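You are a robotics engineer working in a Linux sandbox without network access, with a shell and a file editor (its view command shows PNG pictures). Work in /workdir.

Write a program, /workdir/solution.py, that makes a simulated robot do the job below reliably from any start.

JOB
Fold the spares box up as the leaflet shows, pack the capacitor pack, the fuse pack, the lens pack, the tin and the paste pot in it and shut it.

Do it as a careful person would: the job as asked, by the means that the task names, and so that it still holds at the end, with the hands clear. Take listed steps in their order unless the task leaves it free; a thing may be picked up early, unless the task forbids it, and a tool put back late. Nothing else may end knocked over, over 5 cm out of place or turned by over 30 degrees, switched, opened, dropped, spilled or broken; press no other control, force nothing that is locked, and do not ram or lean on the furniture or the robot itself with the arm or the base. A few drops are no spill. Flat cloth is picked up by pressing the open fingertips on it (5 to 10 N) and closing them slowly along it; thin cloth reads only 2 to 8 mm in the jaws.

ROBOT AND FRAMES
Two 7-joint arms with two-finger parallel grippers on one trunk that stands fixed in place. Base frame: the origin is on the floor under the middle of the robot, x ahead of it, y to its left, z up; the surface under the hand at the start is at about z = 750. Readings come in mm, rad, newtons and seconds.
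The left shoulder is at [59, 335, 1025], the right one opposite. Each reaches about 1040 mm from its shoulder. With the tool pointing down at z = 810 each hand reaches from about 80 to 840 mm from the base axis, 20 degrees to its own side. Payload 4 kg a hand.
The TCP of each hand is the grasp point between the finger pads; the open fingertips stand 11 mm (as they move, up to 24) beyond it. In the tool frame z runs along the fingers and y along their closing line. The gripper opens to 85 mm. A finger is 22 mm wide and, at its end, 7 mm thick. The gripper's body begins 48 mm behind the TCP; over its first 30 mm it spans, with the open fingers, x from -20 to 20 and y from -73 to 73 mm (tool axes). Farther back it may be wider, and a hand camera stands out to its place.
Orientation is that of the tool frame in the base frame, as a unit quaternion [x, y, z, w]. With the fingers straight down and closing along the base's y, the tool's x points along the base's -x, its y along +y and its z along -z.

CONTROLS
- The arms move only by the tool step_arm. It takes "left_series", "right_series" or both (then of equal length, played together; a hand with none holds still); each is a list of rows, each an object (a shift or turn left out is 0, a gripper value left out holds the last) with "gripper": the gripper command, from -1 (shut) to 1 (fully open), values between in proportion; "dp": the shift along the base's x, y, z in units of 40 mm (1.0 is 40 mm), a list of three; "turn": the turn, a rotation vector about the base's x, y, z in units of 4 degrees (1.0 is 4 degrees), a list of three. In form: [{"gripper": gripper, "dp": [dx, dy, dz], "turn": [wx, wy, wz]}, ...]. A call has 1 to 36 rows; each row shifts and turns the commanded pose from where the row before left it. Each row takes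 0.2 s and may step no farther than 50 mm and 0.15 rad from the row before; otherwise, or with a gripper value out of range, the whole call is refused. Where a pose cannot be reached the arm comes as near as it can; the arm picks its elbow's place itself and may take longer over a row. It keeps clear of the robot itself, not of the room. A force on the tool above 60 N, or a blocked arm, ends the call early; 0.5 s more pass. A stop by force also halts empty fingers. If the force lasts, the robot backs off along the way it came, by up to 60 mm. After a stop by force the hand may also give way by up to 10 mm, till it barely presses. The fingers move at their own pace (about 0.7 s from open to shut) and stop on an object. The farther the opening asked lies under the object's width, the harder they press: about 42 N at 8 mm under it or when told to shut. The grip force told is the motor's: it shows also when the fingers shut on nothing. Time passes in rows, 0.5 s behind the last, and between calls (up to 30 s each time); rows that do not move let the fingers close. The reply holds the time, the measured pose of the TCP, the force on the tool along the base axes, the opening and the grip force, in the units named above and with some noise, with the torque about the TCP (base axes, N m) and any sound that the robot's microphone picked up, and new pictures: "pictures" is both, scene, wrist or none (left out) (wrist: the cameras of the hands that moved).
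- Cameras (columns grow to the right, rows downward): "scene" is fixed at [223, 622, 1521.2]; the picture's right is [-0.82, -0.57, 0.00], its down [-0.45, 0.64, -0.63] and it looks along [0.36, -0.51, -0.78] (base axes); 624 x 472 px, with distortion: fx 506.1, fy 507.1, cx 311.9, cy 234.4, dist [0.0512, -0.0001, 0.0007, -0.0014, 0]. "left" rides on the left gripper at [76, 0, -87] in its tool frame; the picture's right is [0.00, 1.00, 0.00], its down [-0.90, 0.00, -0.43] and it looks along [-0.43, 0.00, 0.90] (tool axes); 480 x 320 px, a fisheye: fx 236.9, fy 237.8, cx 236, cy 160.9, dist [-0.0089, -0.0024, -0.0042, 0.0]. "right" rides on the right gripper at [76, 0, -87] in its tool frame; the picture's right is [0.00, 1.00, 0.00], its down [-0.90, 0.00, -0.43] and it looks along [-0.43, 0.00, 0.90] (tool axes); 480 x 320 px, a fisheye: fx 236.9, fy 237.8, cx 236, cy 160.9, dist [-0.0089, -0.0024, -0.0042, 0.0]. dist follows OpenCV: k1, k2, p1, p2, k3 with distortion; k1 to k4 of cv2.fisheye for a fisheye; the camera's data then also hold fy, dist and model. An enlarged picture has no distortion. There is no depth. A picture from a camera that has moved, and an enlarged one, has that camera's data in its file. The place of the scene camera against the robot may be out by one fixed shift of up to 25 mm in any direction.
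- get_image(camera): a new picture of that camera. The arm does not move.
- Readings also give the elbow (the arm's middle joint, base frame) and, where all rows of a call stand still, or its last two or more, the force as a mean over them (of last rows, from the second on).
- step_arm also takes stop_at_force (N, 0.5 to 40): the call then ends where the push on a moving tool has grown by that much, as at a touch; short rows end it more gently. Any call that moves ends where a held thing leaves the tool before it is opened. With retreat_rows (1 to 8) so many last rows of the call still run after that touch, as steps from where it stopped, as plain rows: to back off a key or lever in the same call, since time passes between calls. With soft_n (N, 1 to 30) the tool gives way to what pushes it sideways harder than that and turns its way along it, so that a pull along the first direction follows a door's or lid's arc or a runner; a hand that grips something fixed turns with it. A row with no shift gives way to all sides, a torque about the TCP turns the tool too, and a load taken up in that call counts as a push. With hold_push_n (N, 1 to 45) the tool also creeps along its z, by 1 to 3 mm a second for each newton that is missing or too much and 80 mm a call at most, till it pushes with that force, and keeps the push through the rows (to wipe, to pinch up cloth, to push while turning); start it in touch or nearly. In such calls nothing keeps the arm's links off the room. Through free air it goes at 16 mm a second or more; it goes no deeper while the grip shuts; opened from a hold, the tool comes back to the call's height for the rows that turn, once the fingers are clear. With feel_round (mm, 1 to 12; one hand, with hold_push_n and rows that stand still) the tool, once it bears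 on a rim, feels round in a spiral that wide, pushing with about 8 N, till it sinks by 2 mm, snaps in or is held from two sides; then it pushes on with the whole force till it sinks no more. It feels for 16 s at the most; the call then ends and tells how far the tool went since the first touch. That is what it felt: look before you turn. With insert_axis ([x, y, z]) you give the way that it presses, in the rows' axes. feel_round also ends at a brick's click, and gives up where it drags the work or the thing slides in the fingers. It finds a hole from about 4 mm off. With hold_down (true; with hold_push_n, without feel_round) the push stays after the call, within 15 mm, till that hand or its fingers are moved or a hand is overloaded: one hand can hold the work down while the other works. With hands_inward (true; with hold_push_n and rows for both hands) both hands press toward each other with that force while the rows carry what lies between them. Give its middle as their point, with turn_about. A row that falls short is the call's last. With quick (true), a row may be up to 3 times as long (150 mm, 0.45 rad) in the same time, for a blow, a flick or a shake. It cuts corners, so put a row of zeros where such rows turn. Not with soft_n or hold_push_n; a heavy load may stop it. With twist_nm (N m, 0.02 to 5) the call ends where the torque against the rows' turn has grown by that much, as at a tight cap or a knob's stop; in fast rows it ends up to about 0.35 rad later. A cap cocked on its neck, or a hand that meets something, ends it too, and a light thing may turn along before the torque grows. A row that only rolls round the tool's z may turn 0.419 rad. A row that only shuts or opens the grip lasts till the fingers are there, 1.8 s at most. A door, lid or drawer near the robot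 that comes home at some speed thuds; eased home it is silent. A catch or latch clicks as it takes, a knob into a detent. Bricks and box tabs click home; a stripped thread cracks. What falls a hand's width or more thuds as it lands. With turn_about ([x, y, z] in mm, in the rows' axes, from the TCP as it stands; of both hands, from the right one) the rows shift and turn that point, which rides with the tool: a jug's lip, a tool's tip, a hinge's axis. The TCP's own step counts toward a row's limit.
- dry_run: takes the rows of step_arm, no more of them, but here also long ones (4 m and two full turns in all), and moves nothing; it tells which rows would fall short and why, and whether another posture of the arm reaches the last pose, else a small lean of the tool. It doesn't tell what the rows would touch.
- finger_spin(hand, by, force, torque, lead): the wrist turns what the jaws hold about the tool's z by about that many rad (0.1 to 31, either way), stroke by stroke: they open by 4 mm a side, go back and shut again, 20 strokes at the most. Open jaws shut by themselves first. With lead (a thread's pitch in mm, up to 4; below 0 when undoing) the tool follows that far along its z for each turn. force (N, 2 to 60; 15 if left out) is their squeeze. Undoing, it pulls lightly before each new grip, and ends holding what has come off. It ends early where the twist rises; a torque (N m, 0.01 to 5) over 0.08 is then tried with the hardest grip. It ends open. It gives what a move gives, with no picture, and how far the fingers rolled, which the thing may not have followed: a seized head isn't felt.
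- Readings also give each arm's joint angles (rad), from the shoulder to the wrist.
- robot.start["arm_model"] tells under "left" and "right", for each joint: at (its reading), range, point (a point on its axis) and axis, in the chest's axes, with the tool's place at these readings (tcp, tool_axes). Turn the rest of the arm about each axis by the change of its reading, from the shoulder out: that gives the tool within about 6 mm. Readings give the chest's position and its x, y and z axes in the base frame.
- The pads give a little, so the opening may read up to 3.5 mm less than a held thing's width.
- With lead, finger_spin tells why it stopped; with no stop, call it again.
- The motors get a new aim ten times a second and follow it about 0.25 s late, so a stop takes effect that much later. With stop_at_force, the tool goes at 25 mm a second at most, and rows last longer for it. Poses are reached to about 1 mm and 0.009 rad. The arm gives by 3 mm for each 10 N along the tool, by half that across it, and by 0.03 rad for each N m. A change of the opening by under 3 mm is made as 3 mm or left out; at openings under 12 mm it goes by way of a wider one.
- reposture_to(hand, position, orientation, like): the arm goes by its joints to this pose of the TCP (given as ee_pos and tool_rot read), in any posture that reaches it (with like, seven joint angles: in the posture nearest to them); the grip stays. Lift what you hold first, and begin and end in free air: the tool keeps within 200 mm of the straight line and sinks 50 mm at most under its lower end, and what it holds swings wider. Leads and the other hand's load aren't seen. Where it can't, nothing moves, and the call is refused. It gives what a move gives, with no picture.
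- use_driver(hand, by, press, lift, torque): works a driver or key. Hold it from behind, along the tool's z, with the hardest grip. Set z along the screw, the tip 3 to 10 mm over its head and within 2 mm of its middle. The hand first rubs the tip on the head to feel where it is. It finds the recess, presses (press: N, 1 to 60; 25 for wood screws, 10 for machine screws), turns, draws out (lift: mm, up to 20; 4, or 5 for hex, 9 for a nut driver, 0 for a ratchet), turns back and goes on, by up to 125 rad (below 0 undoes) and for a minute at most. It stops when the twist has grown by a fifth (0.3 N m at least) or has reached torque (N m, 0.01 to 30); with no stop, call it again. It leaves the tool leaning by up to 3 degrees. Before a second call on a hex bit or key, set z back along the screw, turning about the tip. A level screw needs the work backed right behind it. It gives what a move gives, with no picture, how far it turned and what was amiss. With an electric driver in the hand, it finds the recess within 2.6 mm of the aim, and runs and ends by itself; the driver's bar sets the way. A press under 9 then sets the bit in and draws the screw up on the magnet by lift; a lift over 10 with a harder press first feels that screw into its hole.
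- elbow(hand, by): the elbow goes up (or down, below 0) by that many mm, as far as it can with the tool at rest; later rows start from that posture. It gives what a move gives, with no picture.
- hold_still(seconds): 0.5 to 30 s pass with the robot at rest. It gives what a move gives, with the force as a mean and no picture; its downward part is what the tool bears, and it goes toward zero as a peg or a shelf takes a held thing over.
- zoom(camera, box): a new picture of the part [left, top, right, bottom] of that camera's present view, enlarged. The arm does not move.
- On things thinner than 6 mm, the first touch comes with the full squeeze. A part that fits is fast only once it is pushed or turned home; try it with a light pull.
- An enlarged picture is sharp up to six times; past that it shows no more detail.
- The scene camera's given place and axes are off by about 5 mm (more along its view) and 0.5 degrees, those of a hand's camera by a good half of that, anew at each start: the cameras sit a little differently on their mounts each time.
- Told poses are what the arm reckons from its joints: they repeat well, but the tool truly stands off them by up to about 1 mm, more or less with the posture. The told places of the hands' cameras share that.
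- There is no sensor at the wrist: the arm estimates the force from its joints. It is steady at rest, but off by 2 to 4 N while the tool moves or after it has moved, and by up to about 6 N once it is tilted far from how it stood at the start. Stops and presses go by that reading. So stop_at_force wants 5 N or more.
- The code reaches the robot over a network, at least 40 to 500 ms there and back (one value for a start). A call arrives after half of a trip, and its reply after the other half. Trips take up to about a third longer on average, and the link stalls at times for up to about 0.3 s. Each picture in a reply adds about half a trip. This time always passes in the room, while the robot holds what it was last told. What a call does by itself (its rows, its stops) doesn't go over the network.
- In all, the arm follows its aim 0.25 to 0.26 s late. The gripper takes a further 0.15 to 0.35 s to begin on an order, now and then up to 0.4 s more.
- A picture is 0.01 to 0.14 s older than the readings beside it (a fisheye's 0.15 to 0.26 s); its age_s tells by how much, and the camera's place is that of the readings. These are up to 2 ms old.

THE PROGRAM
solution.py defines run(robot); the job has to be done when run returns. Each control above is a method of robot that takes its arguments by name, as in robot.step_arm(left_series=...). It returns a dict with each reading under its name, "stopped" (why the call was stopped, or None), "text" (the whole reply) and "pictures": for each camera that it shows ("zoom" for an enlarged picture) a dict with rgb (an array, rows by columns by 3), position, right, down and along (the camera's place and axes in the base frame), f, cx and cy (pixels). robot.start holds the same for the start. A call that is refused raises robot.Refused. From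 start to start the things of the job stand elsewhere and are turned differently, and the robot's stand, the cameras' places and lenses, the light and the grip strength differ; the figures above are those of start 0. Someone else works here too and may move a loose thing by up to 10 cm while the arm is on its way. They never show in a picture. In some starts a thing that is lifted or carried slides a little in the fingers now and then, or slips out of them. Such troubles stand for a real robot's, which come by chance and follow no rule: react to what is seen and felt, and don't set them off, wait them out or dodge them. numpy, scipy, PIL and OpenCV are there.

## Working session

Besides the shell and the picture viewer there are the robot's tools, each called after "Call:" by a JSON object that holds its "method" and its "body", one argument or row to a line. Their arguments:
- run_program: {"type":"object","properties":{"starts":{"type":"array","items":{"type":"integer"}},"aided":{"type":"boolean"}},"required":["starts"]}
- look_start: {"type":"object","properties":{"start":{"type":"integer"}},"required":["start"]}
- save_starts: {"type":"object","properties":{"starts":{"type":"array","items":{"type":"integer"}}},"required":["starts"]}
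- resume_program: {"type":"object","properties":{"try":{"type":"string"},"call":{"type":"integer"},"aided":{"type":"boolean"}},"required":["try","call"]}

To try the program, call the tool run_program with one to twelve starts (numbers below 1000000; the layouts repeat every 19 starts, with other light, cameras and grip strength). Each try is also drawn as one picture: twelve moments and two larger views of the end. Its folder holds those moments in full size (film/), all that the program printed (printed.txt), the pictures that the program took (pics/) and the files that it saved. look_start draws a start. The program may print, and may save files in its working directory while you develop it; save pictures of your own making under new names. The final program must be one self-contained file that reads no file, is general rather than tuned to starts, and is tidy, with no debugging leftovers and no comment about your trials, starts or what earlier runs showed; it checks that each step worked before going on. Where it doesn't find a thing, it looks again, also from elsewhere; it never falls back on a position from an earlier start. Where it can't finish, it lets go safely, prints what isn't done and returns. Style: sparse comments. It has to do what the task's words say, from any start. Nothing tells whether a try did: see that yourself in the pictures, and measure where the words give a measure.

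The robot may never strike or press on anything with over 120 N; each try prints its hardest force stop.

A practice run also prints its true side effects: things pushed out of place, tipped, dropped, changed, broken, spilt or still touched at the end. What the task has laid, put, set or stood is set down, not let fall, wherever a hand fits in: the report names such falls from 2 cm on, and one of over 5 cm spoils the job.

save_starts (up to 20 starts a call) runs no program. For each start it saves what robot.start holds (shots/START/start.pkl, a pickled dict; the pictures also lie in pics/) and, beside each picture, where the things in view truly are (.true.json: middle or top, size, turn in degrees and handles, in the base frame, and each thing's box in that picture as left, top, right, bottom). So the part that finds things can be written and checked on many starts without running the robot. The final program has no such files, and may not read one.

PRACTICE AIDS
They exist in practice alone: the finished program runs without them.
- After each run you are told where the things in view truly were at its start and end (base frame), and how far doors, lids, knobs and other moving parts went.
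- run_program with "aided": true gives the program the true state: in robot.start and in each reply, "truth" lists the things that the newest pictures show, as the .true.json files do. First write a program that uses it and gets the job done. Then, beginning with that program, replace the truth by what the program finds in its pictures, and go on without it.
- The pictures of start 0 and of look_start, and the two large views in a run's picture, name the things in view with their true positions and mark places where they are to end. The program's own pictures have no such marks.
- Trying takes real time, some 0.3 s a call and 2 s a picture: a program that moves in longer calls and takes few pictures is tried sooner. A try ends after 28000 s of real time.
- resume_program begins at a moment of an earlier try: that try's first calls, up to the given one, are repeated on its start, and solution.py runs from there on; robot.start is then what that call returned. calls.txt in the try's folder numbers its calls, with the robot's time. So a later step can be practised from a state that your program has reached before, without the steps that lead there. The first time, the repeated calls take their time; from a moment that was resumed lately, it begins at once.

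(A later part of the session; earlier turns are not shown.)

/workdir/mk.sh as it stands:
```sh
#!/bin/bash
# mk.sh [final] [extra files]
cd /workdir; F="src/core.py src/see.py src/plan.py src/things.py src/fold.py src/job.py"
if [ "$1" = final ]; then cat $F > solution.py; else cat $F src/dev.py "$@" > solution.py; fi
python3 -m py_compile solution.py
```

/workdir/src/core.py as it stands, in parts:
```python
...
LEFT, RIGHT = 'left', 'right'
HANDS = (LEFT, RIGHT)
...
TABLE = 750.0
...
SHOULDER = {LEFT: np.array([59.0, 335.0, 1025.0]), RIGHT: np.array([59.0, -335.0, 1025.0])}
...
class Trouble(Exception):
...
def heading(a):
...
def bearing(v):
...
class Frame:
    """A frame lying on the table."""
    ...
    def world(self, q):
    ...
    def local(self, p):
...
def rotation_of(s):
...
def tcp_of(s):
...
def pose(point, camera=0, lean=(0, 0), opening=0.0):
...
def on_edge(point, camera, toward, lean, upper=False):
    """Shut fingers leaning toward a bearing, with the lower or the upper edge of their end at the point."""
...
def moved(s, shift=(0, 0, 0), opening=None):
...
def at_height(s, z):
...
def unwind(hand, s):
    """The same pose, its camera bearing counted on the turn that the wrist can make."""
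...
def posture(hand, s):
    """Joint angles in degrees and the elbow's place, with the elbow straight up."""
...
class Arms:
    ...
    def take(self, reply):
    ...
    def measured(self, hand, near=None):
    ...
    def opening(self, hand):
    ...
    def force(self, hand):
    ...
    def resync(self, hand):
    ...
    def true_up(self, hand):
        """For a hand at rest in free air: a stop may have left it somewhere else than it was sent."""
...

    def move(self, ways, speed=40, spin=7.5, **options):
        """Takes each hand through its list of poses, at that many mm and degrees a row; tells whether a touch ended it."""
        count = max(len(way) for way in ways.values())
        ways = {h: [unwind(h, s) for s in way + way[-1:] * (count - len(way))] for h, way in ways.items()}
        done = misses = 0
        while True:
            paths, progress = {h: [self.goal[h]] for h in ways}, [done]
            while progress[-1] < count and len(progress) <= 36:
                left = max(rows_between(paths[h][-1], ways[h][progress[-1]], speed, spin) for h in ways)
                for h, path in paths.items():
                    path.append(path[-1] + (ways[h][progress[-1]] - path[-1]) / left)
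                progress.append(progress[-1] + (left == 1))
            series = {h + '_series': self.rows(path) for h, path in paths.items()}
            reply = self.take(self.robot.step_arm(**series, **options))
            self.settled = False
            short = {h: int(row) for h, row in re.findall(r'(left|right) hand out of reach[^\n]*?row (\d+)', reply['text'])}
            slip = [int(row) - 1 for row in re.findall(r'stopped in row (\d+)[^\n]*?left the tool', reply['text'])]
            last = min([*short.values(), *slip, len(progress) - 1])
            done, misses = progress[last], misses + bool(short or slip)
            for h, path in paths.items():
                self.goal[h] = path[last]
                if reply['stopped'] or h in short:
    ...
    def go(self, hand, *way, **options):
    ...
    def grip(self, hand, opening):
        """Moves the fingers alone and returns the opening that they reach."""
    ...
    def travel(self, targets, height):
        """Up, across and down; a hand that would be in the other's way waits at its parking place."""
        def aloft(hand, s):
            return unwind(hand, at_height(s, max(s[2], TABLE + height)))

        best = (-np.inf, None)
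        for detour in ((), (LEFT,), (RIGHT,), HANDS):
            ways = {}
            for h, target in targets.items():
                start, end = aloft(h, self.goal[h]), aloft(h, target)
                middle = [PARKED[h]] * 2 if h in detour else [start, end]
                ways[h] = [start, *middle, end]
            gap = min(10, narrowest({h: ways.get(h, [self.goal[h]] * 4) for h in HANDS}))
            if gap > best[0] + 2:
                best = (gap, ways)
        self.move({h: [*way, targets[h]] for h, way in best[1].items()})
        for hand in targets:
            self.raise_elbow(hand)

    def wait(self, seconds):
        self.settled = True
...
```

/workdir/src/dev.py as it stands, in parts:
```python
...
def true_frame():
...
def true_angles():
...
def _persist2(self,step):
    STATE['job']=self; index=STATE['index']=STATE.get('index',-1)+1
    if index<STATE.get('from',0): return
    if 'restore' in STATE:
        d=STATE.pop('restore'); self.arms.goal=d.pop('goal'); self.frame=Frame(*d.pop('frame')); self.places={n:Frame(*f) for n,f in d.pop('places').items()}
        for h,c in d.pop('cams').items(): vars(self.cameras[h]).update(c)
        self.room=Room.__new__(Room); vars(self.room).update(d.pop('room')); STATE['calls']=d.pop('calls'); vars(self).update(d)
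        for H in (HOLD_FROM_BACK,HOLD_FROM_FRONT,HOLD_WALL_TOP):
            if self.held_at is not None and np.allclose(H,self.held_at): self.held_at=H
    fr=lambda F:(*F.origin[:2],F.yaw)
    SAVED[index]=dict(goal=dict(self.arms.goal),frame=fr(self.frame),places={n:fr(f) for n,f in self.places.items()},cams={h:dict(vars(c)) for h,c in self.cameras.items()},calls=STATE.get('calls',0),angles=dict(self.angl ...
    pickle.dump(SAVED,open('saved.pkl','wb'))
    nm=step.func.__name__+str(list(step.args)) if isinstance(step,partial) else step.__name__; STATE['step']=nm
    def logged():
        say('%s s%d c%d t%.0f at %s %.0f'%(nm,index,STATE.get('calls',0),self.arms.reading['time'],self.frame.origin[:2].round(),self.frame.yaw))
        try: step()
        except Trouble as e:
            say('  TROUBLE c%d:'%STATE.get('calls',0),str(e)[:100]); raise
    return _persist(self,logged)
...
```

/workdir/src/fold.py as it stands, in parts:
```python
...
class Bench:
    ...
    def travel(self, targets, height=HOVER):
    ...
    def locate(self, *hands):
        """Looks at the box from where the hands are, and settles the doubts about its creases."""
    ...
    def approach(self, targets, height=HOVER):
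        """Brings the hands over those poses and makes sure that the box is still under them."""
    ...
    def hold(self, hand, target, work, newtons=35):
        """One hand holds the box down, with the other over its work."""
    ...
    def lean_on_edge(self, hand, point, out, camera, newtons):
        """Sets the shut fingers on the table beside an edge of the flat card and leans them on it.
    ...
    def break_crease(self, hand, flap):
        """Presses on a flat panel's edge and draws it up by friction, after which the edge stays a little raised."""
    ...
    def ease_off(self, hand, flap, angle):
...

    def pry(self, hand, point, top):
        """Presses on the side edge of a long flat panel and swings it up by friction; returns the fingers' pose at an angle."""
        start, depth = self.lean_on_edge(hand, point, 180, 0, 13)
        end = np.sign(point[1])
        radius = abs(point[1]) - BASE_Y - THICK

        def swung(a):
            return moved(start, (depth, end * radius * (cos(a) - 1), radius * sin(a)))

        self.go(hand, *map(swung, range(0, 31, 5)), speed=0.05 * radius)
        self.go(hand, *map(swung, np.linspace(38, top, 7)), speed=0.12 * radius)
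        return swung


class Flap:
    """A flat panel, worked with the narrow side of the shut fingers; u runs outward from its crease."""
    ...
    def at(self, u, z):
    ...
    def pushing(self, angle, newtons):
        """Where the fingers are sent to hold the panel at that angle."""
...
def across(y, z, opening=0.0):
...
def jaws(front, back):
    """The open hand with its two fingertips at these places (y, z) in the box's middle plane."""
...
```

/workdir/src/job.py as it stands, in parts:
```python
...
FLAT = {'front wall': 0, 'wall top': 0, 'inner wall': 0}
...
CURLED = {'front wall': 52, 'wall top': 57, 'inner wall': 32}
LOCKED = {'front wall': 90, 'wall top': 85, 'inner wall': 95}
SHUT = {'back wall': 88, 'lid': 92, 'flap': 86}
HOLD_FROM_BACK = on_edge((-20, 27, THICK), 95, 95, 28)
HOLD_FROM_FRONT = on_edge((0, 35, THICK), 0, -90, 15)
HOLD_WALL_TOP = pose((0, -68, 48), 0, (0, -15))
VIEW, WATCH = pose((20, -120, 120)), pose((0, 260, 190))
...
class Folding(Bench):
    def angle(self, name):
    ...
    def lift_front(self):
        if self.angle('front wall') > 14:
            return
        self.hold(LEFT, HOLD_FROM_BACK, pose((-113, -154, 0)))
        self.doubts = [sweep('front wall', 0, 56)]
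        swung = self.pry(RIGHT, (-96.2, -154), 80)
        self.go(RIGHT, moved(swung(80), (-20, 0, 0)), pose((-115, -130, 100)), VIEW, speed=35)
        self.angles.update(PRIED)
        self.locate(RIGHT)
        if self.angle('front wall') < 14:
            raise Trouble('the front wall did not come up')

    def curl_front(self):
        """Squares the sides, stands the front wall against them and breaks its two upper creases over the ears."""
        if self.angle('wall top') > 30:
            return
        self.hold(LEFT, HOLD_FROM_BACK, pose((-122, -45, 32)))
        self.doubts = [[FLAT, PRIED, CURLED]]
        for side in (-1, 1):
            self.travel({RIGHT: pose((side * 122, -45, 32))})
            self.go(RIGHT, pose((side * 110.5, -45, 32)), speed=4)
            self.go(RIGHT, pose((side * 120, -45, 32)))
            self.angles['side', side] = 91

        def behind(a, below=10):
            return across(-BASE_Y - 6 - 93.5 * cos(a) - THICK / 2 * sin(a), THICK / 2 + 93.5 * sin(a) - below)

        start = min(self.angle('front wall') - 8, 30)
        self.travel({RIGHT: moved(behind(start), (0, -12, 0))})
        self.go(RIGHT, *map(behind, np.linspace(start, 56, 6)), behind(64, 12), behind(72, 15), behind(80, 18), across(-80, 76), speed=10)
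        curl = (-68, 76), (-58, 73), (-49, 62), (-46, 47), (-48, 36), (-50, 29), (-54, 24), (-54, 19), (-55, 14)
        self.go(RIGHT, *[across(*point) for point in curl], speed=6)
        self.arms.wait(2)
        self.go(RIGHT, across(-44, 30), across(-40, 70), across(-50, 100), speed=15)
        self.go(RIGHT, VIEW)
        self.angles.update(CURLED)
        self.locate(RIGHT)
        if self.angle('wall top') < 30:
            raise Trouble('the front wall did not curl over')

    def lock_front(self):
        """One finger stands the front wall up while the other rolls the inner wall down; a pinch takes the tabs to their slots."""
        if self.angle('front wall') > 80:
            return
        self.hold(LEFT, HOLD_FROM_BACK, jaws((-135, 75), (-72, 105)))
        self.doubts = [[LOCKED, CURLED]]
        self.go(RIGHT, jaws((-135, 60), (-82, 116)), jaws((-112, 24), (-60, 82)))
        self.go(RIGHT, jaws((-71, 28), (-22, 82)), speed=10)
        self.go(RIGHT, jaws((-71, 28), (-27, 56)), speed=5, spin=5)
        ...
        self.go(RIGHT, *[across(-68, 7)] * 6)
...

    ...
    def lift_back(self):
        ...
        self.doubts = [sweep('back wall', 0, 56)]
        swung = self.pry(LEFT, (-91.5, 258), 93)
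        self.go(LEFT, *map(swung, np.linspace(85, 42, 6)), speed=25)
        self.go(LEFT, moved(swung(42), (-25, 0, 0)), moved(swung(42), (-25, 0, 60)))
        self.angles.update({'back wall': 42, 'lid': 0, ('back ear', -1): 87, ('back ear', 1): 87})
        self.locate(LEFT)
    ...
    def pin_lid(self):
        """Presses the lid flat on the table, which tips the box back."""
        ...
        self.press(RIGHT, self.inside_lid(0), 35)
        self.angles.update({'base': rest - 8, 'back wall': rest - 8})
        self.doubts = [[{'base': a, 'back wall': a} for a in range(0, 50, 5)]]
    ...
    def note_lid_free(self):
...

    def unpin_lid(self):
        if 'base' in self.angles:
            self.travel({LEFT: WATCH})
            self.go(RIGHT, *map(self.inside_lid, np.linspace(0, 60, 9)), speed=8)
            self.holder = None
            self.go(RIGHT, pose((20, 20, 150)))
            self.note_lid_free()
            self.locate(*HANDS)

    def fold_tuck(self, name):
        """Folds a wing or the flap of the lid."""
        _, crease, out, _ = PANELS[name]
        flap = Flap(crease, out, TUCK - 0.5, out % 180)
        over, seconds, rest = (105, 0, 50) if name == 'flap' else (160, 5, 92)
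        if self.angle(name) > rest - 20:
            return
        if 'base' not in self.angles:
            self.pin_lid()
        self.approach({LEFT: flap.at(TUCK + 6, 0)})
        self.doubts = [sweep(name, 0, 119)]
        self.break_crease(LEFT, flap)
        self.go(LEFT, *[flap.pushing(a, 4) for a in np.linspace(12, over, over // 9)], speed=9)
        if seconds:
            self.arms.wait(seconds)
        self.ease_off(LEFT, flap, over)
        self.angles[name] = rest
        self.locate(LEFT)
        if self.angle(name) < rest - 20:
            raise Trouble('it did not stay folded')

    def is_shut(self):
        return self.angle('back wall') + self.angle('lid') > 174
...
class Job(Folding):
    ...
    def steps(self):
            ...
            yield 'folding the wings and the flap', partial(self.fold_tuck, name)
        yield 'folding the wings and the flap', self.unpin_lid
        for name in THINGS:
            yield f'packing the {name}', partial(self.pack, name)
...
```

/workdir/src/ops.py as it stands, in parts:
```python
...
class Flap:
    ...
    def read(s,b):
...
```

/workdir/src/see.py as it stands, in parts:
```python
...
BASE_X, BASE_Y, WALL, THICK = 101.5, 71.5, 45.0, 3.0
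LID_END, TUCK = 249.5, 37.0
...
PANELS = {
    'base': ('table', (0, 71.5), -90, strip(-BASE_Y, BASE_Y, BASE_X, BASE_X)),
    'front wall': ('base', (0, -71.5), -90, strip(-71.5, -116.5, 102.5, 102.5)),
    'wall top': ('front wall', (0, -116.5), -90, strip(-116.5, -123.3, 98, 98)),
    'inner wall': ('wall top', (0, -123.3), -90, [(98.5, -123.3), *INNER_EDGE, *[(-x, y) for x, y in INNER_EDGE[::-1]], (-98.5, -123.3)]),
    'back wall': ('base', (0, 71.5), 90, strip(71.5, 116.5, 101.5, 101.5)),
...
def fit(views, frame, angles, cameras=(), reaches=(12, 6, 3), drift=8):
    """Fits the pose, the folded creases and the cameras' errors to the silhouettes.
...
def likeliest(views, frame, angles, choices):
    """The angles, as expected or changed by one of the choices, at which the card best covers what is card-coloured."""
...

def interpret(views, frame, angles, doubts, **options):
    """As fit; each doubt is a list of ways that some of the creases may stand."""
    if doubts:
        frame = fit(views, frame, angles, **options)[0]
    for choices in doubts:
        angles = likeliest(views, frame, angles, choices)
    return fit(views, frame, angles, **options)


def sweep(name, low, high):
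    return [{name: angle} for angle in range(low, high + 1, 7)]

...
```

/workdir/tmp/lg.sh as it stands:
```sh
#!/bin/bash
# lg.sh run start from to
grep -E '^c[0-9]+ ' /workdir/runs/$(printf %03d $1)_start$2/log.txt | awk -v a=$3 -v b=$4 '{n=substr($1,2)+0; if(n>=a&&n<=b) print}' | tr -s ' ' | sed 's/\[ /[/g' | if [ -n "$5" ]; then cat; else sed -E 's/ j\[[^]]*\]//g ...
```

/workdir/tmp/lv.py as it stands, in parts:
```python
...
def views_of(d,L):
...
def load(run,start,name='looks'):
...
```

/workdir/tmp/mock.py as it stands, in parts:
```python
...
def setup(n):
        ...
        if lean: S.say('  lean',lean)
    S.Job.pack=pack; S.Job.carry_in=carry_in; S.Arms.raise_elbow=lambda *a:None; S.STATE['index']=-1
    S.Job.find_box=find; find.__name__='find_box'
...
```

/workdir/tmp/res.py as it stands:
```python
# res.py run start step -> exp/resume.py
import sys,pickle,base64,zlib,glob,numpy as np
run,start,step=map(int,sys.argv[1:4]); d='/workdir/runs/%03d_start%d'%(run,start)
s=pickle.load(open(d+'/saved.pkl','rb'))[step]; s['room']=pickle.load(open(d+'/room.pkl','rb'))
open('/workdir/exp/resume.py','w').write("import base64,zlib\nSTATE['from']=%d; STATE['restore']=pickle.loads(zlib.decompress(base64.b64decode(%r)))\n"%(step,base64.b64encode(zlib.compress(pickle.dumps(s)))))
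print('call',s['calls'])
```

```bash
cd /workdir && echo 9a; tmp/lg.sh 42 9 134 146; echo 9b; tmp/lg.sh 42 9 169 183 j | cut -d'|' -f2; echo 0; tmp/lg.sh 42 0 173 184; echo 12; tmp/lg.sh 42 12 133 144;  echo 16; tmp/lg.sh 42 16 132 144; echo 5; tmp/lg.sh 42 5 126 138
```

```text
9a
c134 t246.6 [-20.6 17.4 8.1] w0.0 F[2.7 2.5 35. ] | [0.2 -104.9 90.4] w69.6 F[-0.4 0.3 -1.3]
c135 t248.7 [-21.1 17.9 8.1] w0.0 F[2.5 2.4 34.7] | [0.5 -87.1 53.6] w77.6 F[0.8 0.5 -1.3]
c136 t250.6 [-21.1 17.9 8.1] w0.0 F[2.6 2.6 35.2] | [-0.1 -49.5 55.7] w73.6 F[1. -2.9 -0.5]
c137 t252.2 [-21.1 17.9 8.1] w0.0 F[2.3 2.5 35.2] | [-1.2 -52.2 40.7] w54.1 F[0.2 -0.6 0. ]
c138 t255.1 [-21.1 17.9 8.1] w0.0 F[2.6 2.3 35.3] | [-0.9 -55.4 26.9] w43.5 F[-1.9 4.9 -0.3]
c139 t256.9 [-21.1 18.8 8.8] w0.0 F[0.1 3.1 4.5] | [1.1 -55.4 10.7] w37.1 F[-0.5 1.7 1. ]
c140 t257.7 [-20.9 18.4 8.8] w0.0 F[0.5 2.1 4.1] | [-0.1 -57.3 6.7] w37.6 F[0.1 3.7 1.7]
c141 t260.3 [-20.8 17.4 9.3] w0.0 F[0.3 1.1 5.5] | [-1.2 -64.6 5.7] w20.0 F[0.8 4.3 0.3]
c142 t262.1 [-20.6 16.7 9.5] w0.0 F[0.8 0.6 5.5] | [-1.1 -68. 6.5] w16.8 F[0.3 3. 0.1]
c143 t263.3 [-20.6 17. 8.6] w0.0 F[1. 0.3 4. ] | [-1.2 -69.1 8.1] w37.1 F[1. 2.6 0.8]
c144 t265.7 [-20.6 17.5 8.6] w0.0 F[1.3 0.7 4. ] | [18.9 -120. 118. ] w0.0 F[-0.7 1. 0.1]
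c145 t266.8 [-20.6 17.7 8.7] w0.0 F[1. 0.5 4.4] | [19. -119.9 118.3] w0.0 F[-0.7 1. 0.1]
c146 t266.8 [-20.6 17.7 8.7] w0.0 F[1. 0.5 4.4] | [19. -119.9 118.3] w0.0 F[-0.7 1. 0.1]
9b
 [-0.6 -105.2 91.1] w69.6 F[-0.2 -0.1 0. ] j[27 30 3 113 -48 30 6]
 [-1.3 -104. 91.1] w69.6 F[-0.2 -0. 0.1] j[27 30 3 113 -48 30 6]
 [-1.6 -104. 91.2] w69.6 F[0. -0.1 0.1] j[27 30 3 113 -48 30 6]
 [-1.2 -103.5 91.6] w69.6 F[-0.4 -0.2 -0.3] j[27 30 3 113 -48 31 6]
 [-0.1 -85.8 52.2] w77.6 F[0.8 1.6 -0.9] j[-9 51 -33 122 -107 21 86]
 [0.1 -47.2 55.5] w73.6 F[0.9 -2.4 1. ] j[-4 50 -34 119 -112 18 85]
 [0.2 -50.2 41.6] w52.8 F[-0.1 -3. -2.1] j[-9 57 -59 112 -108 -21 78]
 [-0.5 -55.8 27.6] w30.1 F[0.7 -2.7 3.1] j[12 60 -58 85 -126 -65 89]
 [-0.7 -56.7 7.4] w36.5 F[0.4 2.5 1.2] j[13 62 -56 86 -125 -63 88]
 [-0.6 -61.9 4.7] w17.6 F[1.6 6.6 -0.5] j[12 62 -56 87 -124 -62 88]
 [-0.9 -65.7 5.3] w9.1 F[-0.8 5.4 -0.1] j[12 61 -56 88 -124 -62 87]
 [-1.3 -66. 6.3] w29.6 F[-0.8 0.5 -0.2] j[12 61 -56 88 -124 -62 87]
 [20.2 -119.5 118.9] w0.0 F[-1.2 0.9 0.1] j[2 51 -65 88 -133 -72 96]
 [20.2 -119.6 119. ] w0.0 F[-1.3 0.8 -0.1] j[2 51 -65 88 -133 -72 96]
 [20.2 -119.6 119. ] w0.0 F[-1.3 0.8 -0.1] j[2 51 -65 88 -133 -72 96]
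0
c173 t333.9 [-18.2 19.2 7.7] w0.0 F[-2.2 -0.7 32.2] | [0.4 -104.2 89.8] w69.6 F[0.8 0.4 2.1]
c174 t336.2 [-19.4 20.9 7.7] w0.0 F[-1.9 -0.9 32.1] | [0.8 -85.5 52.8] w77.5 F[-1. -2.2 3.3]
c175 t337.7 [-19.4 20.9 7.7] w0.0 F[-1.9 -0.8 32. ] | [0.5 -48.6 55.5] w73.9 F[-1.4 -7.1 2.3]
c176 t339.3 [-19.4 20.9 7.7] w0.0 F[-2.5 -0.5 32.7] | [0.1 -51.1 40.7] w52.8 F[-1. -4.2 1.5]
c177 t341.8 [-19.4 20.9 7.7] w0.0 F[-2. -0.7 31.9] | [0.1 -56.1 27.6] w28.4 F[-1. -2.5 4. ]
c178 t343.3 [-19.4 20.9 7.7] w0.0 F[-2. -0.7 32.3] | [0.5 -56.1 6.9] w37.0 F[0.4 2.1 2.8]
c179 t345.7 [-19.3 20.9 7.7] w0.0 F[-1.9 -0.9 32.1] | [1. -62.9 6.4] w15.8 F[-0.7 5.5 -0.5]
c180 t347.6 [-19.3 20.8 7.7] w0.0 F[-1.6 -1.1 32.4] | [1.1 -65.3 6.7] w9.2 F[-0.4 8.4 0.4]
c181 t349.7 [-19.2 20.7 7.7] w0.0 F[-1.7 -1. 32.3] | [0.9 -65.6 7.6] w28.7 F[-1.1 1. 1.1]
c182 t351.4 [-19.3 20.8 7.7] w0.0 F[-1.7 -0.9 32.6] | [20.7 -121.1 119.4] w0.0 F[-0. 0.6 1.2]
c183 t352.6 [-19.2 20.7 7.7] w0.0 F[-1.6 -0.9 32.3] | [21. -120.6 119.5] w0.0 F[-0.2 0.8 0.8]
c184 t352.6 [-19.2 20.7 7.7] w0.0 F[-1.6 -0.9 32.3] | [21. -120.6 119.5] w0.0 F[-0.2 0.8 0.8]
12
c133 t252.4 [-18.8 16.7 8. ] w0.0 F[-1.5 -2.3 31.8] | [0. -103.1 90.6] w70.3 F[1.4 0.6 -3.1]
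c134 t254.9 [-18.7 20.3 8. ] w0.0 F[-1.5 -2.4 31.7] | [-0.2 -85.3 53.1] w77.5 F[1.8 -0.1 -0.3]
c135 t256.9 [-18.7 20.3 8. ] w0.0 F[-1.5 -2.1 31.8] | [-0.7 -47.5 55.2] w73.9 F[2.7 -3. -1.1]
c136 t258.4 [-18.7 20.3 8. ] w0.0 F[-1.4 -2.3 31.6] | [0.3 -49.2 42. ] w50.8 F[0.9 -3.1 -3.3]
c137 t261.4 [-18.7 20.3 8. ] w0.0 F[-1.4 -2. 31.8] | [-0.7 -54.6 28.4] w28.7 F[0.6 -1.7 3.3]
c138 t262.9 [-18.6 20.4 8. ] w0.0 F[-1.6 -2. 31.9] | [-0.3 -54.9 9.6] w37.0 F[0.4 3.3 2.5]
c139 t265.2 [-18.7 20.3 8. ] w0.0 F[-1.7 -2.4 32. ] | [-0.4 -59. 8.4] w17.5 F[0.9 6. 0.3]
c140 t267.1 [-18.7 20. 8. ] w0.0 F[-1.2 -2.6 32.1] | [-0.2 -62.8 8.7] w9.2 F[-0. 5.8 0.6]
c141 t269.2 [-18.6 20.1 8. ] w0.0 F[-1.3 -2.6 32. ] | [-0.3 -63. 9.7] w29.7 F[-0.2 -0. -0.8]
c142 t271.4 [-18.6 20.1 8. ] w0.0 F[-1.3 -2.5 32. ] | [20.4 -119.6 120. ] w0.0 F[-0.3 0.7 -1.4]
c143 t272.6 [-18.6 20.1 8. ] w0.0 F[-1.3 -2.4 32. ] | [20.3 -119.5 120. ] w0.0 F[-0.3 0.8 -1.5]
c144 t272.6 [-18.6 20.1 8. ] w0.0 F[-1.3 -2.4 32. ] | [20.3 -119.5 120. ] w0.0 F[-0.3 0.8 -1.5]
16
c132 t248.8 [-18.4 18.8 7. ] w0.0 F[-0.5 -0.4 34.8] | [-0.1 -103. 89.7] w70.0 F[-2.3 0.9 2.1]
c133 t251.8 [-18.4 19.8 7. ] w0.0 F[-0.4 -0.4 34.7] | [0.6 -86. 52.6] w77.9 F[-1.7 0.8 0.8]
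c134 t253.9 [-18.4 19.8 7. ] w0.0 F[-0.4 -0.4 34.8] | [0.3 -47.7 54.6] w73.3 F[-2.3 -3.8 1.3]
c135 t255.4 [-18.3 19.9 7. ] w0.0 F[-0.5 -0.3 34.7] | [-0.2 -49.8 40.7] w52.7 F[-2. -0.8 -0.5]
c136 t258.6 [-19.1 20.7 7.9] w0.0 F[-1. 0.4 3.6] | [0. -55.6 29.2] w28.4 F[1.4 -0.3 1.5]
c137 t260.2 [-19. 20.6 7.8] w0.0 F[-1.2 0.1 3.8] | [0.6 -56. 25.4] w29.5 F[-0.5 0.6 5.2]
c138 t261.7 [-18.9 20.5 7.8] w0.0 F[-0.8 0.2 3.5] | [1.2 -55.7 6.2] w36.7 F[-0.3 1.4 2.4]
c139 t263.6 [-17.9 19.6 8.4] w0.0 F[-1.1 -0.6 4.2] | [1.1 -63.1 5.9] w20.9 F[-1.9 2. 3.3]
c140 t265.4 [-17.7 20.1 7.8] w0.0 F[-0.7 -0.3 3.4] | [1.4 -69.8 4.6] w9.2 F[1.8 -1.3 1.4]
c141 t266.7 [-18.3 20.4 7.7] w0.0 F[-0.6 -0.4 3.3] | [1.2 -67.8 5.4] w29.2 F[-0.4 1.2 0.8]
c142 t268.4 [-18.3 20.4 7.6] w0.0 F[-0.9 0.2 3.7] | [20.8 -120. 118.6] w0.0 F[-1.1 1.7 -0.1]
c143 t269.5 [-18.3 20.4 7.7] w0.0 F[-0.7 -0.4 3.1] | [21. -120.1 118.6] w0.0 F[-0.6 1.9 0.2]
c144 t269.5 [-18.3 20.4 7.7] w0.0 F[-0.7 -0.4 3.1] | [21. -120.1 118.6] w0.0 F[-0.6 1.9 0.2]
5
c126 t222.0 [-19.8 19.6 7.3] w0.0 F[-1.3 -0.1 35.8] | [-0.2 -102.7 88.7] w70.4 F[-0.7 -0.8 -1.8]
c127 t224.4 [-20.6 20.5 7.3] w0.0 F[-1.4 -0.1 35.9] | [-0.8 -85.2 52.1] w78.4 F[-0.1 0.1 -0.4]
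c128 t225.7 [-20.6 20.5 7.3] w0.0 F[-1.3 0. 35.8] | [-0.5 -47.4 54.2] w74.8 F[0.6 -3.3 -1. ]
c129 t227.2 [-20.6 20.5 7.3] w0.0 F[-1.3 -0.4 35. ] | [-0.9 -49. 40.4] w53.2 F[-1.5 -1.3 -2.6]
c130 t230.0 [-20.9 21.2 8.1] w0.0 F[-1.7 0.2 2.4] | [0.2 -55.1 28.1] w28.4 F[-0.9 -1.8 -1.1]
c131 t231.6 [-20.9 21.2 8. ] w0.0 F[-1.4 0.2 2.8] | [1.1 -55.9 26. ] w29.5 F[0.9 3.1 2.2]
c132 t233.0 [-20.9 21.2 8. ] w0.0 F[-1.4 0.1 2.7] | [-0.1 -55.3 6.6] w36.8 F[-0.9 3.5 0.9]
c133 t234.9 [-20.4 21. 8.5] w0.0 F[-1.6 -1. 3.2] | [0.7 -63.3 6. ] w20.0 F[1.3 1.3 -0.6]
c134 t236.7 [-20.4 21.4 8. ] w0.0 F[-1.2 -1.4 2.2] | [0.4 -68.7 5.3] w9.2 F[-1.7 -2. 0.7]
c135 t238.8 [-20.4 21.6 8. ] w0.0 F[-1.4 -0.7 3.9] | [0.5 -68.7 7.2] w29.3 F[-1.3 0.1 -1.5]
c136 t240.8 [-20.4 21.5 8. ] w0.0 F[-1.5 -0.6 4. ] | [20.3 -120.7 119.1] w0.0 F[-1.2 1.3 -1.1]
c137 t241.9 [-20.4 21.5 8. ] w0.0 F[-1.4 -0.6 3.9] | [20.2 -120.7 118.9] w0.0 F[-1.3 1.2 -1. ]
c138 t241.9 [-20.4 21.5 8. ] w0.0 F[-1.4 -0.6 3.9] | [20.2 -120.7 118.9] w0.0 F[-1.3 1.2 -1. ]
```

```bash
cd /workdir && for a in "0 103 113" "12 103 113" "9 104 114" "16 102 112" "5 96 106"; do echo $a; tmp/lg.sh 42 $a | head -8; done
```

```text
0 103 113
c103 t198.7 [-18.2 18.1 7.8] w0.0 F[-2.1 1.2 33.5] | [-113.2 -154.5 74.1] w0.0 F[-1.3 0.7 0.7]
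c104 t200.1 [-18.5 18.3 7.8] w0.0 F[-2. 1.1 33. ] | [-113.9 -155. 10.8] w0.0 F[0.1 0.1 1.6]
c105 t201.6 [-18.5 18.3 7.8] w0.0 F[-1.9 1.1 33.2] | [-113.8 -154.3 0.4] w0.0 F[0.4 -1.5 8.6]
c106 t202.5 [-18.5 18.3 7.8] w0.0 F[-1.9 1.1 33.4] | [-113.7 -154.3 0.4] w0.0 F[-2.3 -0.4 6.7]
c107 t204.2 [-18.5 18.3 7.8] w0.0 F[-1.5 1. 33.1] | [-107.4 -153.7 0.5] w0.0 F[-15.1 -1.2 8.7]
c108 t205.1 [-18.4 18.4 7.8] w0.0 F[-1.4 1.1 33.1] | [-107.2 -153.7 0.4] w0.0 F[-13.4 -0.8 8.3]
c109 t208.4 [-18.1 18.3 7.7] w0.0 F[-0.8 0.9 32.9] | [-99.7 -144. 37.6] w0.0 F[0.3 0.4 0. ]
c110 t211.9 [-18. 18.3 7.7] w0.0 F[-0.8 0.8 32.9] | [-100.2 -89.5 74.9] w0.0 F[0.1 -0.8 0. ]
12 103 113
c103 t196.8 [-18.1 15.8 8.1] w0.0 F[-4.3 -2.7 32.7] | [-112.8 -154.8 75.2] w0.0 F[-0. -1.1 -0.2]
c104 t198.4 [-18.2 16. 8.1] w0.0 F[-4.2 -2.7 32.7] | [-112.6 -155.4 11.6] w0.0 F[0.8 -0.9 -0.5]
c105 t199.8 [-18.2 16. 8.1] w0.0 F[-4.3 -2.6 32.8] | [-112.4 -154.7 -0.7] w0.0 F[2.4 -2.4 2. ]
c106 t200.7 [-18.1 16. 8.1] w0.0 F[-4.1 -2.6 32.6] | [-112.3 -154.7 -0.7] w0.0 F[-0.5 -2.2 1.6]
c107 t202.4 [-18. 16. 8.1] w0.0 F[-3.5 -2.6 32.3] | [-107.2 -154.7 -0.4] w0.0 F[-13.8 -1.2 3.6]
c108 t203.2 [-17.8 16.1 8.1] w0.0 F[-3.3 -2.6 32.1] | [-106.6 -154.8 -0.4] w0.0 F[-12.8 -2. 3.5]
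c109 t206.5 [-16.8 16.5 8. ] w0.0 F[-1.6 -2.3 31.8] | [-103.4 -147.3 34.9] w0.0 F[-7.6 -2.5 -5.7]
c110 t210.2 [-16.7 16.6 8. ] w0.0 F[-1.5 -2.3 31.9] | [-97.9 -89.6 74.8] w0.0 F[0.9 -0.2 -0.7]
9 104 114
c104 t194.8 [-20.6 17.4 8.1] w0.0 F[2. 2.4 35.2] | [-113.3 -154.1 75.5] w0.0 F[-0.2 0.2 0.6]
c105 t196.1 [-20.5 17.2 8.1] w0.0 F[2. 2.5 35. ] | [-112.8 -153.4 12.9] w0.0 F[0.4 1.9 -0.3]
c106 t197.5 [-20.5 17.2 8.1] w0.0 F[2.2 2.2 35.2] | [-112.9 -153.6 0.1] w0.0 F[-1.4 1.7 5.3]
c107 t198.3 [-20.5 17.2 8.1] w0.0 F[2. 2.3 35.2] | [-112.9 -153.6 0.1] w0.0 F[-3.7 2.4 4.4]
c108 t199.9 [-20.5 17.2 8.1] w0.0 F[2.4 2.4 34.7] | [-107.1 -154.4 0.2] w0.0 F[-15.8 2.1 8.9]
c109 t200.8 [-20.5 17.2 8.1] w0.0 F[2.4 2.3 34.8] | [-106.9 -154.4 0.2] w0.0 F[-14. 1.7 8.5]
c110 t204.0 [-20.1 17.1 8.1] w0.0 F[2.8 2.3 34.7] | [-105.5 -146.5 35. ] w0.0 F[-9. -2. -2.2]
c111 t207.4 [-20. 17.2 8.1] w0.0 F[3.2 2.3 34.2] | [-106. -90.2 76.8] w0.0 F[-9.7 -3.5 3.2]
16 102 112
c102 t194.7 [-18.5 18.1 6.9] w0.0 F[-0.4 -1.3 33. ] | [-112.7 -153.7 75.2] w0.0 F[-1.3 -0.3 1. ]
c103 t196.1 [-18.6 18.4 6.9] w0.0 F[-0.5 -1.4 33.3] | [-112.9 -153.2 11.9] w0.0 F[-1.6 0.1 -0.7]
c104 t197.5 [-18.6 18.4 6.9] w0.0 F[-0.5 -1.3 32.9] | [-113.2 -153.2 -0.3] w0.0 F[-1.6 0. 4.7]
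c105 t198.4 [-18.6 18.4 6.9] w0.0 F[-0.4 -1.2 32.7] | [-111.2 -153.3 0.1] w0.0 F[-4.2 0. 4. ]
c106 t200.0 [-18.6 18.4 6.9] w0.0 F[-0.2 -1.4 32.3] | [-107.5 -153.5 -0.1] w0.0 F[-17.7 -1.5 7.1]
c107 t200.9 [-18.5 18.6 6.9] w0.0 F[-0. -1.5 32.3] | [-107.2 -153.5 -0.2] w0.0 F[-15.8 -1.5 6.9]
c108 t204.1 [-17.9 18.5 6.9] w0.0 F[0.5 -1.5 32.5] | [-105.3 -146.3 34.6] w0.0 F[-7.3 -2.6 -0.1]
c109 t207.6 [-17.9 18.7 7. ] w0.0 F[0.8 -1.4 32.1] | [-106. -89.5 76.1] w0.0 F[-10. -2.4 4.6]
5 96 106
c96 t171.2 [-20.4 18.5 7.5] w0.0 F[-3.2 1.1 36.6] | [-113.1 -154.3 74.8] w0.0 F[-0.3 -0. 1.8]
c97 t172.3 [-20.6 19. 7.5] w0.0 F[-3. 1. 36.2] | [-113.1 -154. 11.3] w0.0 F[1. 1.8 -0.7]
c98 t173.7 [-20.7 19. 7.5] w0.0 F[-3.1 1.1 36.5] | [-113.3 -154.1 -0.5] w0.0 F[0.4 -1. 5.8]
c99 t174.4 [-20.7 19. 7.5] w0.0 F[-3. 1. 36.4] | [-113.2 -154.1 -0.5] w0.0 F[-2.3 -0.4 5.2]
c100 t176.0 [-20.6 19. 7.5] w0.0 F[-2.6 0.8 35.9] | [-108.5 -153.5 -0.3] w0.0 F[-15.1 -0.3 9.8]
c101 t176.7 [-20.6 19. 7.5] w0.0 F[-2.6 1. 36.3] | [-108.4 -153.5 -0.3] w0.0 F[-12.5 -0.3 9.4]
c102 t179.9 [-20. 18.6 7.3] w0.0 F[-1.9 0.7 36. ] | [-106.7 -146.2 33.5] w0.0 F[-7.9 -2.2 -3.5]
c103 t183.2 [-19.8 18.6 7.3] w0.0 F[-1.7 0.7 35.9] | [-107. -89.6 75.4] w0.0 F[-9.4 -2.3 2.3]
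```

```bash
cd /workdir && cat runs/043_start9/printed.txt | cut -c1-200; cat exp/f11.py | tail -25; grep -n "stopped in\|stop" runs/042_start*/out.txt | grep -v "left the tool" | head
```

```text
same [  33.   27.   65.   85.  -25.   83. -147.] -> [  -8.   19.    1.   84.   -0.   77. -171.] like [  -8.   19.   -0.   84.   -0.   77. -172.] dt 3.6 off [ 0.3 -0.1 -0.7  0.  -0.1  0.2] elb 1 None
sameL [ 38.  16.  -5.  88.   2.  76. 136.] -> [ 40.  16.  -3.  88.   1.  76. 137.] like [ 42.  16.   0.  87.   0.  76. 137.] dt 0.9 off [-0.3  0.  -0.2 -0.1 -0.1 -0. ] elb 7 None
reset [ 11.  29. -29.  85.  15.  69. -72.] -> [ 28.  27.  -1.  85.   0.  68. -59.] like [ 29.  27.  -0.  85.  -0.  68. -59.] dt 2.0 off [-0.3 -0.1  0.5  0.1  0.1  0.1] elb 5 None
flip direct [ 28.  27.  -1.  85.   0.  68. -59.] -> [  -8.   66. -103.   84. -113. -105.   69.] like [ 29.  27.   0.  85.  -0. -68. 121.] dt 11.8 off [ 0.5 -0.5  0.5  0.2 -0.1  0.1] elb 332 None
unflip direct [  -8.   66. -103.   84. -113. -105.   69.] -> [ 29.  26.   1.  86.  -1.  68. -58.] like [ 29.  27.  -0.  85.  -0.  68. -59.] dt 9.5 off [ 0.6 -0.2  0.4  0.2 -0.1 -0.1] elb 2 None
flip lean 30 [ 21.  31.   1.  87.  -2.  32. -49.] -> [  12.   32.  -13.   87. -166.  -33.  119.] like [  21.   31.    0.   86. -179.  -32.  128.] dt 9.7 off [ 0.1 -0.1  0.5 -0.   0.   0. ] elb 34 None
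[   9.   35.  -31.   77. -162.  -73.  109.]
unflip to leaning [   9.   35.  -31.   77. -162.  -73.  109.] -> [ 21.  31.   0.  87.   0.  32. -51.] like [ 21.  31.  -0.  86.   1.  32. -52.] dt 9.5 off [ 0.2  0.8 -0.2 -0.1 -0.2 -0.1] elb 3 None
[ 27.  31.   1.  78.  -0.  71. -56.]
far [ 27.  31.   1.  78.  -0.  71. -56.] -> [37. 39. -2. 82.  2. 58. 81.] like [39. 40. -0. 82. -0. 59. 81.] dt 7.7 off [-0.4 -0.1  0.2 -0.   0.   0.3] elb 10 None
DEBUG=True
def jaws(F,a,b,x=0):
    a,b=np.array(a,float),np.array(b,float); d=b-a; c=(a+b)/2
    return pose(F,(x,*c),0,(0,-bearing(d)),np.linalg.norm(d))
def run(robot):
    A=Arms(robot); F=Frame(427.7,140.2,-33.0)
    def W(y,z,x=0): return pose(F,(x,y,z),0)
    A.goal[RIGHT]=unwind(RIGHT,W(-50,100))
    A.go(RIGHT,jaws(F,(-135,60),(-82,116)),jaws(F,(-112,24),(-60,82))); rep(A,F,'set',RIGHT)
    A.go(RIGHT,jaws(F,(-71,28),(-22,82)),speed=10); rep(A,F,'wall',RIGHT)
    A.go(RIGHT,jaws(F,(-71,28),(-27,56)),speed=5,spin=5); rep(A,F,'on',RIGHT)
    for a,b in (((-71,28),(-32,35)),((-71,25),(-42,25)),((-71,21),(-54,21))):
        A.go(RIGHT,jaws(F,a,b),speed=3,spin=4); rep(A,F,'down w%.1f'%A.opening(RIGHT),RIGHT)
    A.go(RIGHT,W(-68,21),W(-68,21),W(-68,21),W(-68,21)); rep(A,F,'shut w%.1f'%A.opening(RIGHT),RIGHT)
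    A.wait(1); rep(A,F,'shut w%.1f'%A.opening(RIGHT),RIGHT,0)
    A.go(RIGHT,moved(W(-68,21),opening=40)); rep(A,F,'open',RIGHT)
    A.go(RIGHT,moved(W(-68,100),opening=40)); rep(A,F,'rest',RIGHT)
runs/042_start9/out.txt:86:  note c304 t528: ['the right forearm leant on something, up to 35 N', 'stopped in row 5 (right hand): the arm was blocked (forearm on something outside); the commanded pose is now the measured one']
runs/042_start9/out.txt:88:  note c306 t530: ['right hand out of reach, approached as far as the arm can: row 1', 'the right forearm leant on something, up to 45 N', 'stopped (right hand): the arm was blocked; the commanded pose is now the measured one']
runs/042_start9/out.txt:96:  note c313 t538: ['the right forearm leant on something, up to 41 N', 'stopped in row 7 (right hand): the arm was blocked (forearm on something outside); the commanded pose is now the measured one']
runs/042_start9/out.txt:106:  note c322 t550: ['the right forearm leant on something, up to 27 N', 'stopped in row 8 (right hand): the arm was blocked (forearm on something outside); the commanded pose is now the measured one']
runs/042_start9/out.txt:116:  note c331 t561: ['the right forearm leant on something, up to 22 N', 'stopped in row 8 (right hand): the arm was blocked; the commanded pose is now the measured one']
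```

```bash
cd /workdir && python3 - <<'E'
import re
p='src/core.py'; s=open(p).read()
s=s.replace('''    def move(self, ways, speed=40''','''    def unflip(self, hand):
        """A wrist that has passed through its straight pose may be bent the other way round, and is then soon at its limits."""
        roll, bend = np.degrees(self.reading[hand + '_joint angles'][4:6])
        if abs(roll) > 100 and bend < -25:
            s = at_height(self.goal[hand], max(self.goal[hand][2], TABLE + 230))
            self.go(hand, s)
            s = unwind(hand, pose(s[:3], s[3], 30 * heading(bearing(SHOULDER[hand] - s[:3])), s[6]))
            with suppress(self.robot.Refused):
                self.take(self.robot.reposture_to(hand=hand, position=list(tcp_of(s)), orientation=list(rotation_of(s).as_quat()),
                                                  like=list(np.radians(posture(hand, s)[0]))))
                self.goal[hand] = s
                self.true_up(hand)

    def move(self, ways, speed=40''')
s=s.replace('''            for h, path in paths.items():
                self.goal[h] = path[last]
                if reply['stopped'] or h in short:
                    self.resync(h)
''','''            self.goal.update({h: path[last] for h, path in paths.items()})
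            resting = {h: [self.goal[h]] for h in HANDS if h not in ways}
            for h in HANDS if reply['stopped'] else short:
                self.resync(h)
            if slip and resting:
                self.move(resting)  # a stop also slackens a hand that presses
''')
s=s.replace('''        best = (-np.inf, None)
        for detour in''','''        for hand in targets:
            self.unflip(hand)
        best = (-np.inf, None)
        for detour in''')
open(p,'w').write(s)

p='src/see.py'; s=open(p).read()
old=s[s.index('def interpret'):s.index('def sweep')]
new='''def interpret(views, frame, angles, doubts, **options):
    """As fit; each doubt is a list of ways that some of the creases may stand, and only these get new angles."""
    if doubts:
        frame = fit(views, frame, angles, **options)[0]
    for choices in doubts:
        angles = likeliest(views, frame, angles, choices)
    frame, fitted, share = fit(views, frame, angles, **options)
    return frame, {**angles, **{name: fitted.get(name, 0) for choices in doubts for name in choices[0]}}, share


'''
s=s.replace(old,new); open(p,'w').write(s)
E
cat > tmp/fl.py <<'E'
exec(open('/workdir/tmp/lv.py').read().split("if __name__")[0])
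for st in (0,5,9,12,16):
    d,D=load(42,st)
    for i,L in enumerate(D):
        if L['step'] and ('unpin' in L['step'] or 'flap' in L['step'] or 'check' in L['step']) and L['true'][1].get('flap',0)>20:
            V=views_of(d,L); f,a=L['prior']; a={**a,'flap':50}
            r=interpret(V,Frame(*f),a,[sweep('flap',0,119),*[x for x in L['doubts'] if 'flap' not in x[0]]])
            print(st,i,L['step'],len(V),'q%.2f'%r[2],{k:(round(r[1].get(k,0)),round(L['true'][1].get(k,0))) for k in('back wall','lid','flap')})
E
python3 tmp/fl.py
```

```text
0 34 fold_tuck['flap'] 1 q0.68 {'back wall': (31, 28), 'lid': (0, 3), 'flap': (29, 50)}
0 35 fold_tuck['flap'] 9 q0.90 {'back wall': (25, 26), 'lid': (7, 3), 'flap': (49, 50)}
0 41 check_packing 3 q0.91 {'back wall': (25, 26), 'lid': (6, 3), 'flap': (45, 50)}
5 31 fold_tuck['flap'] 1 q0.82 {'back wall': (29, 25), 'lid': (2, 6), 'flap': (45, 49)}
5 32 unpin_lid 5 q0.88 {'back wall': (24, 24), 'lid': (7, 6), 'flap': (50, 49)}
5 38 check_packing 3 q0.91 {'back wall': (26, 24), 'lid': (3, 6), 'flap': (51, 49)}
9 34 fold_tuck['flap'] 1 q0.72 {'back wall': (30, 24), 'lid': (0, 7), 'flap': (33, 51)}
9 35 unpin_lid 2 q0.88 {'back wall': (24, 24), 'lid': (7, 7), 'flap': (46, 51)}
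12 31 fold_tuck['flap'] 1 q0.57 {'back wall': (28, 25), 'lid': (3, 6), 'flap': (23, 51)}
12 32 fold_tuck['flap'] 9 q0.92 {'back wall': (23, 24), 'lid': (7, 6), 'flap': (51, 51)}
12 38 check_packing 3 q0.93 {'back wall': (24, 24), 'lid': (7, 6), 'flap': (46, 51)}
16 31 fold_tuck['flap'] 1 q0.61 {'back wall': (30, 27), 'lid': (-2, 3), 'flap': (30, 51)}
16 32 fold_tuck['flap'] 9 q0.95 {'back wall': (24, 27), 'lid': (7, 3), 'flap': (48, 50)}
16 38 check_packing 3 q0.89 {'back wall': (26, 26), 'lid': (5, 3), 'flap': (41, 50)}
```

```bash
cd /workdir && python3 - <<'E'
p='src/job.py'; s=open(p).read()
def rep(a,b,n=1):
    global s
    assert s.count(a)>=1,a
    s=s.replace(a,b)
rep("LOCKED = {'front wall': 90, 'wall top': 85, 'inner wall': 95}","LOCKED = {'front wall': 90, 'wall top': 80, 'inner wall': 100}")
rep("HOLD_FROM_FRONT =","HOLD_IN_MIDDLE = on_edge((15, -20, THICK), 95, 95, 28)\nHOLD_FROM_FRONT =")
rep('''        self.hold(LEFT, HOLD_FROM_BACK, pose((-113, -154, 0)))
        self.doubts = [sweep('front wall', 0, 56)]
        swung = self.pry(RIGHT, (-96.2, -154), 80)
        self.go(RIGHT, moved(swung(80), (-20, 0, 0)), pose((-115, -130, 100)), VIEW, speed=35)
''','''        self.hold(LEFT, HOLD_IN_MIDDLE, pose((-113, -154, 0)), 40)
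        self.doubts = [sweep('front wall', 0, 56)]
        swung = self.pry(RIGHT, (-96.2, -154), 80, 17)
        self.go(RIGHT, moved(swung(80), (-25, 0, 0)), pose((-115, -130, 100)), pose((-20, -195, 110)), speed=35)
''')
rep('''        start = min(self.angle('front wall') - 8, 30)
''','''        start = np.clip(self.angle('front wall') - 14, 6, 25)
''')
rep('''        self.angles.update(CURLED)
        self.locate(RIGHT)
''','''        self.angles.update({**CURLED, ('front ear', -1): 88, ('front ear', 1): 88})
        self.locate(RIGHT)
''')
rep('''        if self.angle('wall top') > 30:
            return
        self.hold''','''        if self.angle('wall top') > 30:
            return
        self.lift_front()
        self.hold''')
rep("self.hold(LEFT, HOLD_FROM_BACK, jaws((-135, 75), (-72, 105)))","self.hold(LEFT, HOLD_FROM_BACK, VIEW)")
rep("self.go(RIGHT, jaws((-135, 60), (-82, 116)), jaws((-112, 24), (-60, 82)))","self.go(RIGHT, jaws((-135, 75), (-72, 105)), jaws((-135, 60), (-82, 116)), jaws((-112, 24), (-60, 82)))")
rep("self.pry(LEFT, (-91.5, 258), 93)","self.pry(LEFT, (-91.5, 258), 93, 13)")
rep("{'back wall': 42, 'lid': 0,","{'back wall': 38, 'lid': 6,")
rep("self.angles.update({'base': rest - 8, 'back wall': rest - 8})","self.angles.update({'base': rest - 8, 'back wall': rest - 8, 'lid': 0})")
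old=s[s.index('    def unpin_lid'):s.index('    def is_shut')]
new='''    def unpin_lid(self):
        self.travel({LEFT: WATCH})
        self.go(RIGHT, *map(self.inside_lid, np.linspace(0, 60, 9)), speed=8)
        self.holder = None
        self.go(RIGHT, pose((20, 20, 150)))
        self.note_lid_free()

    def fold_tuck(self, name):
        """Folds a wing or, last of all, the flap of the lid."""
        _, crease, out, _ = PANELS[name]
        flap = Flap(crease, out, TUCK - 0.5, out % 180)
        over, seconds, rest = (105, 0, 50) if name == 'flap' else (160, 5, 92)
        if self.angle(name) > 0.6 * rest:
            return
        if 'base' not in self.angles:
            self.pin_lid()
        self.approach({LEFT: flap.at(TUCK + 6, 0)})
        self.doubts = [sweep(name, 0, 119)]
        self.break_crease(LEFT, flap)
        self.go(LEFT, *[flap.pushing(a, 4) for a in np.linspace(12, over, over // 9)], speed=9)
        if seconds:
            self.arms.wait(seconds)
        self.ease_off(LEFT, flap, over)
        self.angles[name] = rest
        if name == 'flap':
            self.unpin_lid()
        self.locate(*([LEFT] if self.holder else HANDS))
        if self.angle(name) < 0.6 * rest:
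            raise Trouble('it did not stay folded')

'''
s=s.replace(old,new)
rep("        yield 'folding the wings and the flap', self.unpin_lid\n","")
open(p,'w').write(s)
p='src/fold.py'; s=open(p).read()
rep("def pry(self, hand, point, top):","def pry(self, hand, point, top, newtons):")
rep("self.lean_on_edge(hand, point, 180, 0, 13)","self.lean_on_edge(hand, point, 180, 0, newtons)")
open(p,'w').write(s)
p='src/dev.py'; s=open(p).read()
rep("(HOLD_FROM_BACK,HOLD_FROM_FRONT,HOLD_WALL_TOP)","(HOLD_FROM_BACK,HOLD_IN_MIDDLE,HOLD_FROM_FRONT,HOLD_WALL_TOP)")
open(p,'w').write(s)
p='tmp/mock.py'; s=open(p).read()
rep("S.Arms.raise_elbow=lambda *a:None;","S.Arms.raise_elbow=S.Arms.unflip=lambda *a:None;")
open(p,'w').write(s)
E
./mk.sh && python3 tmp/mock.py 0 5 9 12 2>&1 | cut -c1-150
```

```text
== 0 t536 ['[460. 160.] -20']
   pack['paste pot']   lean -12
== 5 t531 ['[440. 160.] -5']
   fold_tuck[('wing', -1)]   EASE 1 left at 1 of 2 lean_on_edge 896
   fold_tuck[('wing', -1)]   EASE 3 left at 0 of 1 lean_on_edge 901
   fold_tuck[('wing', -1)]   EASE 2 left at 2 of 3 break_crease 917
== 9 t537 ['[470.  85.] -10']
   pack['fuse pack']   lean -24
   pack['paste pot']   lean 12
== 12 t540 ['[450. 145.] -40']
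   shut_lid   EASE -4 right at 0 of 1 shut_lid 1257
   shut_lid   EASE -12 right at 0 of 1 shut_lid 1259
   shut_lid   EASE -9 right at 1 of 4 shut_lid 1266
```

```bash
cd /workdir && python3 tmp/res.py 42 9 8 && cat > exp/l1.py <<'E'
def lock_front(self):
    self.hold(LEFT, HOLD_FROM_BACK, VIEW)
    T=true_frame(); self.frame=Frame(*T.world((0,DY,0))[:2],T.yaw)
    def rep(tag):
        self.arms.take(self.arms.robot.get_image(camera='left')); self.arms.take(self.arms.robot.get_image(camera='right')); a=true_angles()
        print(tag,T.local(self.arms.measured(RIGHT)[:3]),'w%.1f'%self.arms.opening(RIGHT),self.force(RIGHT),'hold %.0f'%self.force(LEFT)[2],[round(a[k]) for k in FLAT],np.degrees(self.arms.reading['right_joint angles']).round()[[2,4,5]])
    self.go(RIGHT, jaws((-135, 75), (-72, 105)), jaws((-135, 60), (-82, 116)), jaws((-112, 24), (-60, 82))); rep('set')
    for a,b,sp in PATH:
        self.go(RIGHT, jaws(a,b), speed=sp, spin=5); rep(str(b))
    self.go(RIGHT, across(-57, 21, 36), across(-57, 7, 36), speed=6); rep('low')
    self.go(RIGHT, across(-60, 7, 26), across(-64, 7, 16), speed=1.5); rep('in')
    self.go(RIGHT, *[across(-68, 7)] * 6); rep('pinch')
    pinched = self.arms.opening(RIGHT)
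    self.arms.grip(RIGHT, pinched + 20)
    self.go(RIGHT, across(-68, 100, pinched + 20), VIEW); rep('end')
    if STATE.get('extra'): STATE['extra'](self)
    raise Done
class Done(Exception): pass
Job.lock_front=lock_front
_run=run
def run(robot):
    with suppress(Done): _run(robot)
E
cat > exp/p.py <<'E'
DY=-4
PATH=[((-70,28),(-33,82),10),((-70,24),(-34,56),5),((-70,19),(-35,44),3),((-70,18),(-38,33),3),((-70,24),(-43,24),3)]
E
./mk.sh exp/resume.py exp/l1.py exp/p.py
```

```text
call 131
```

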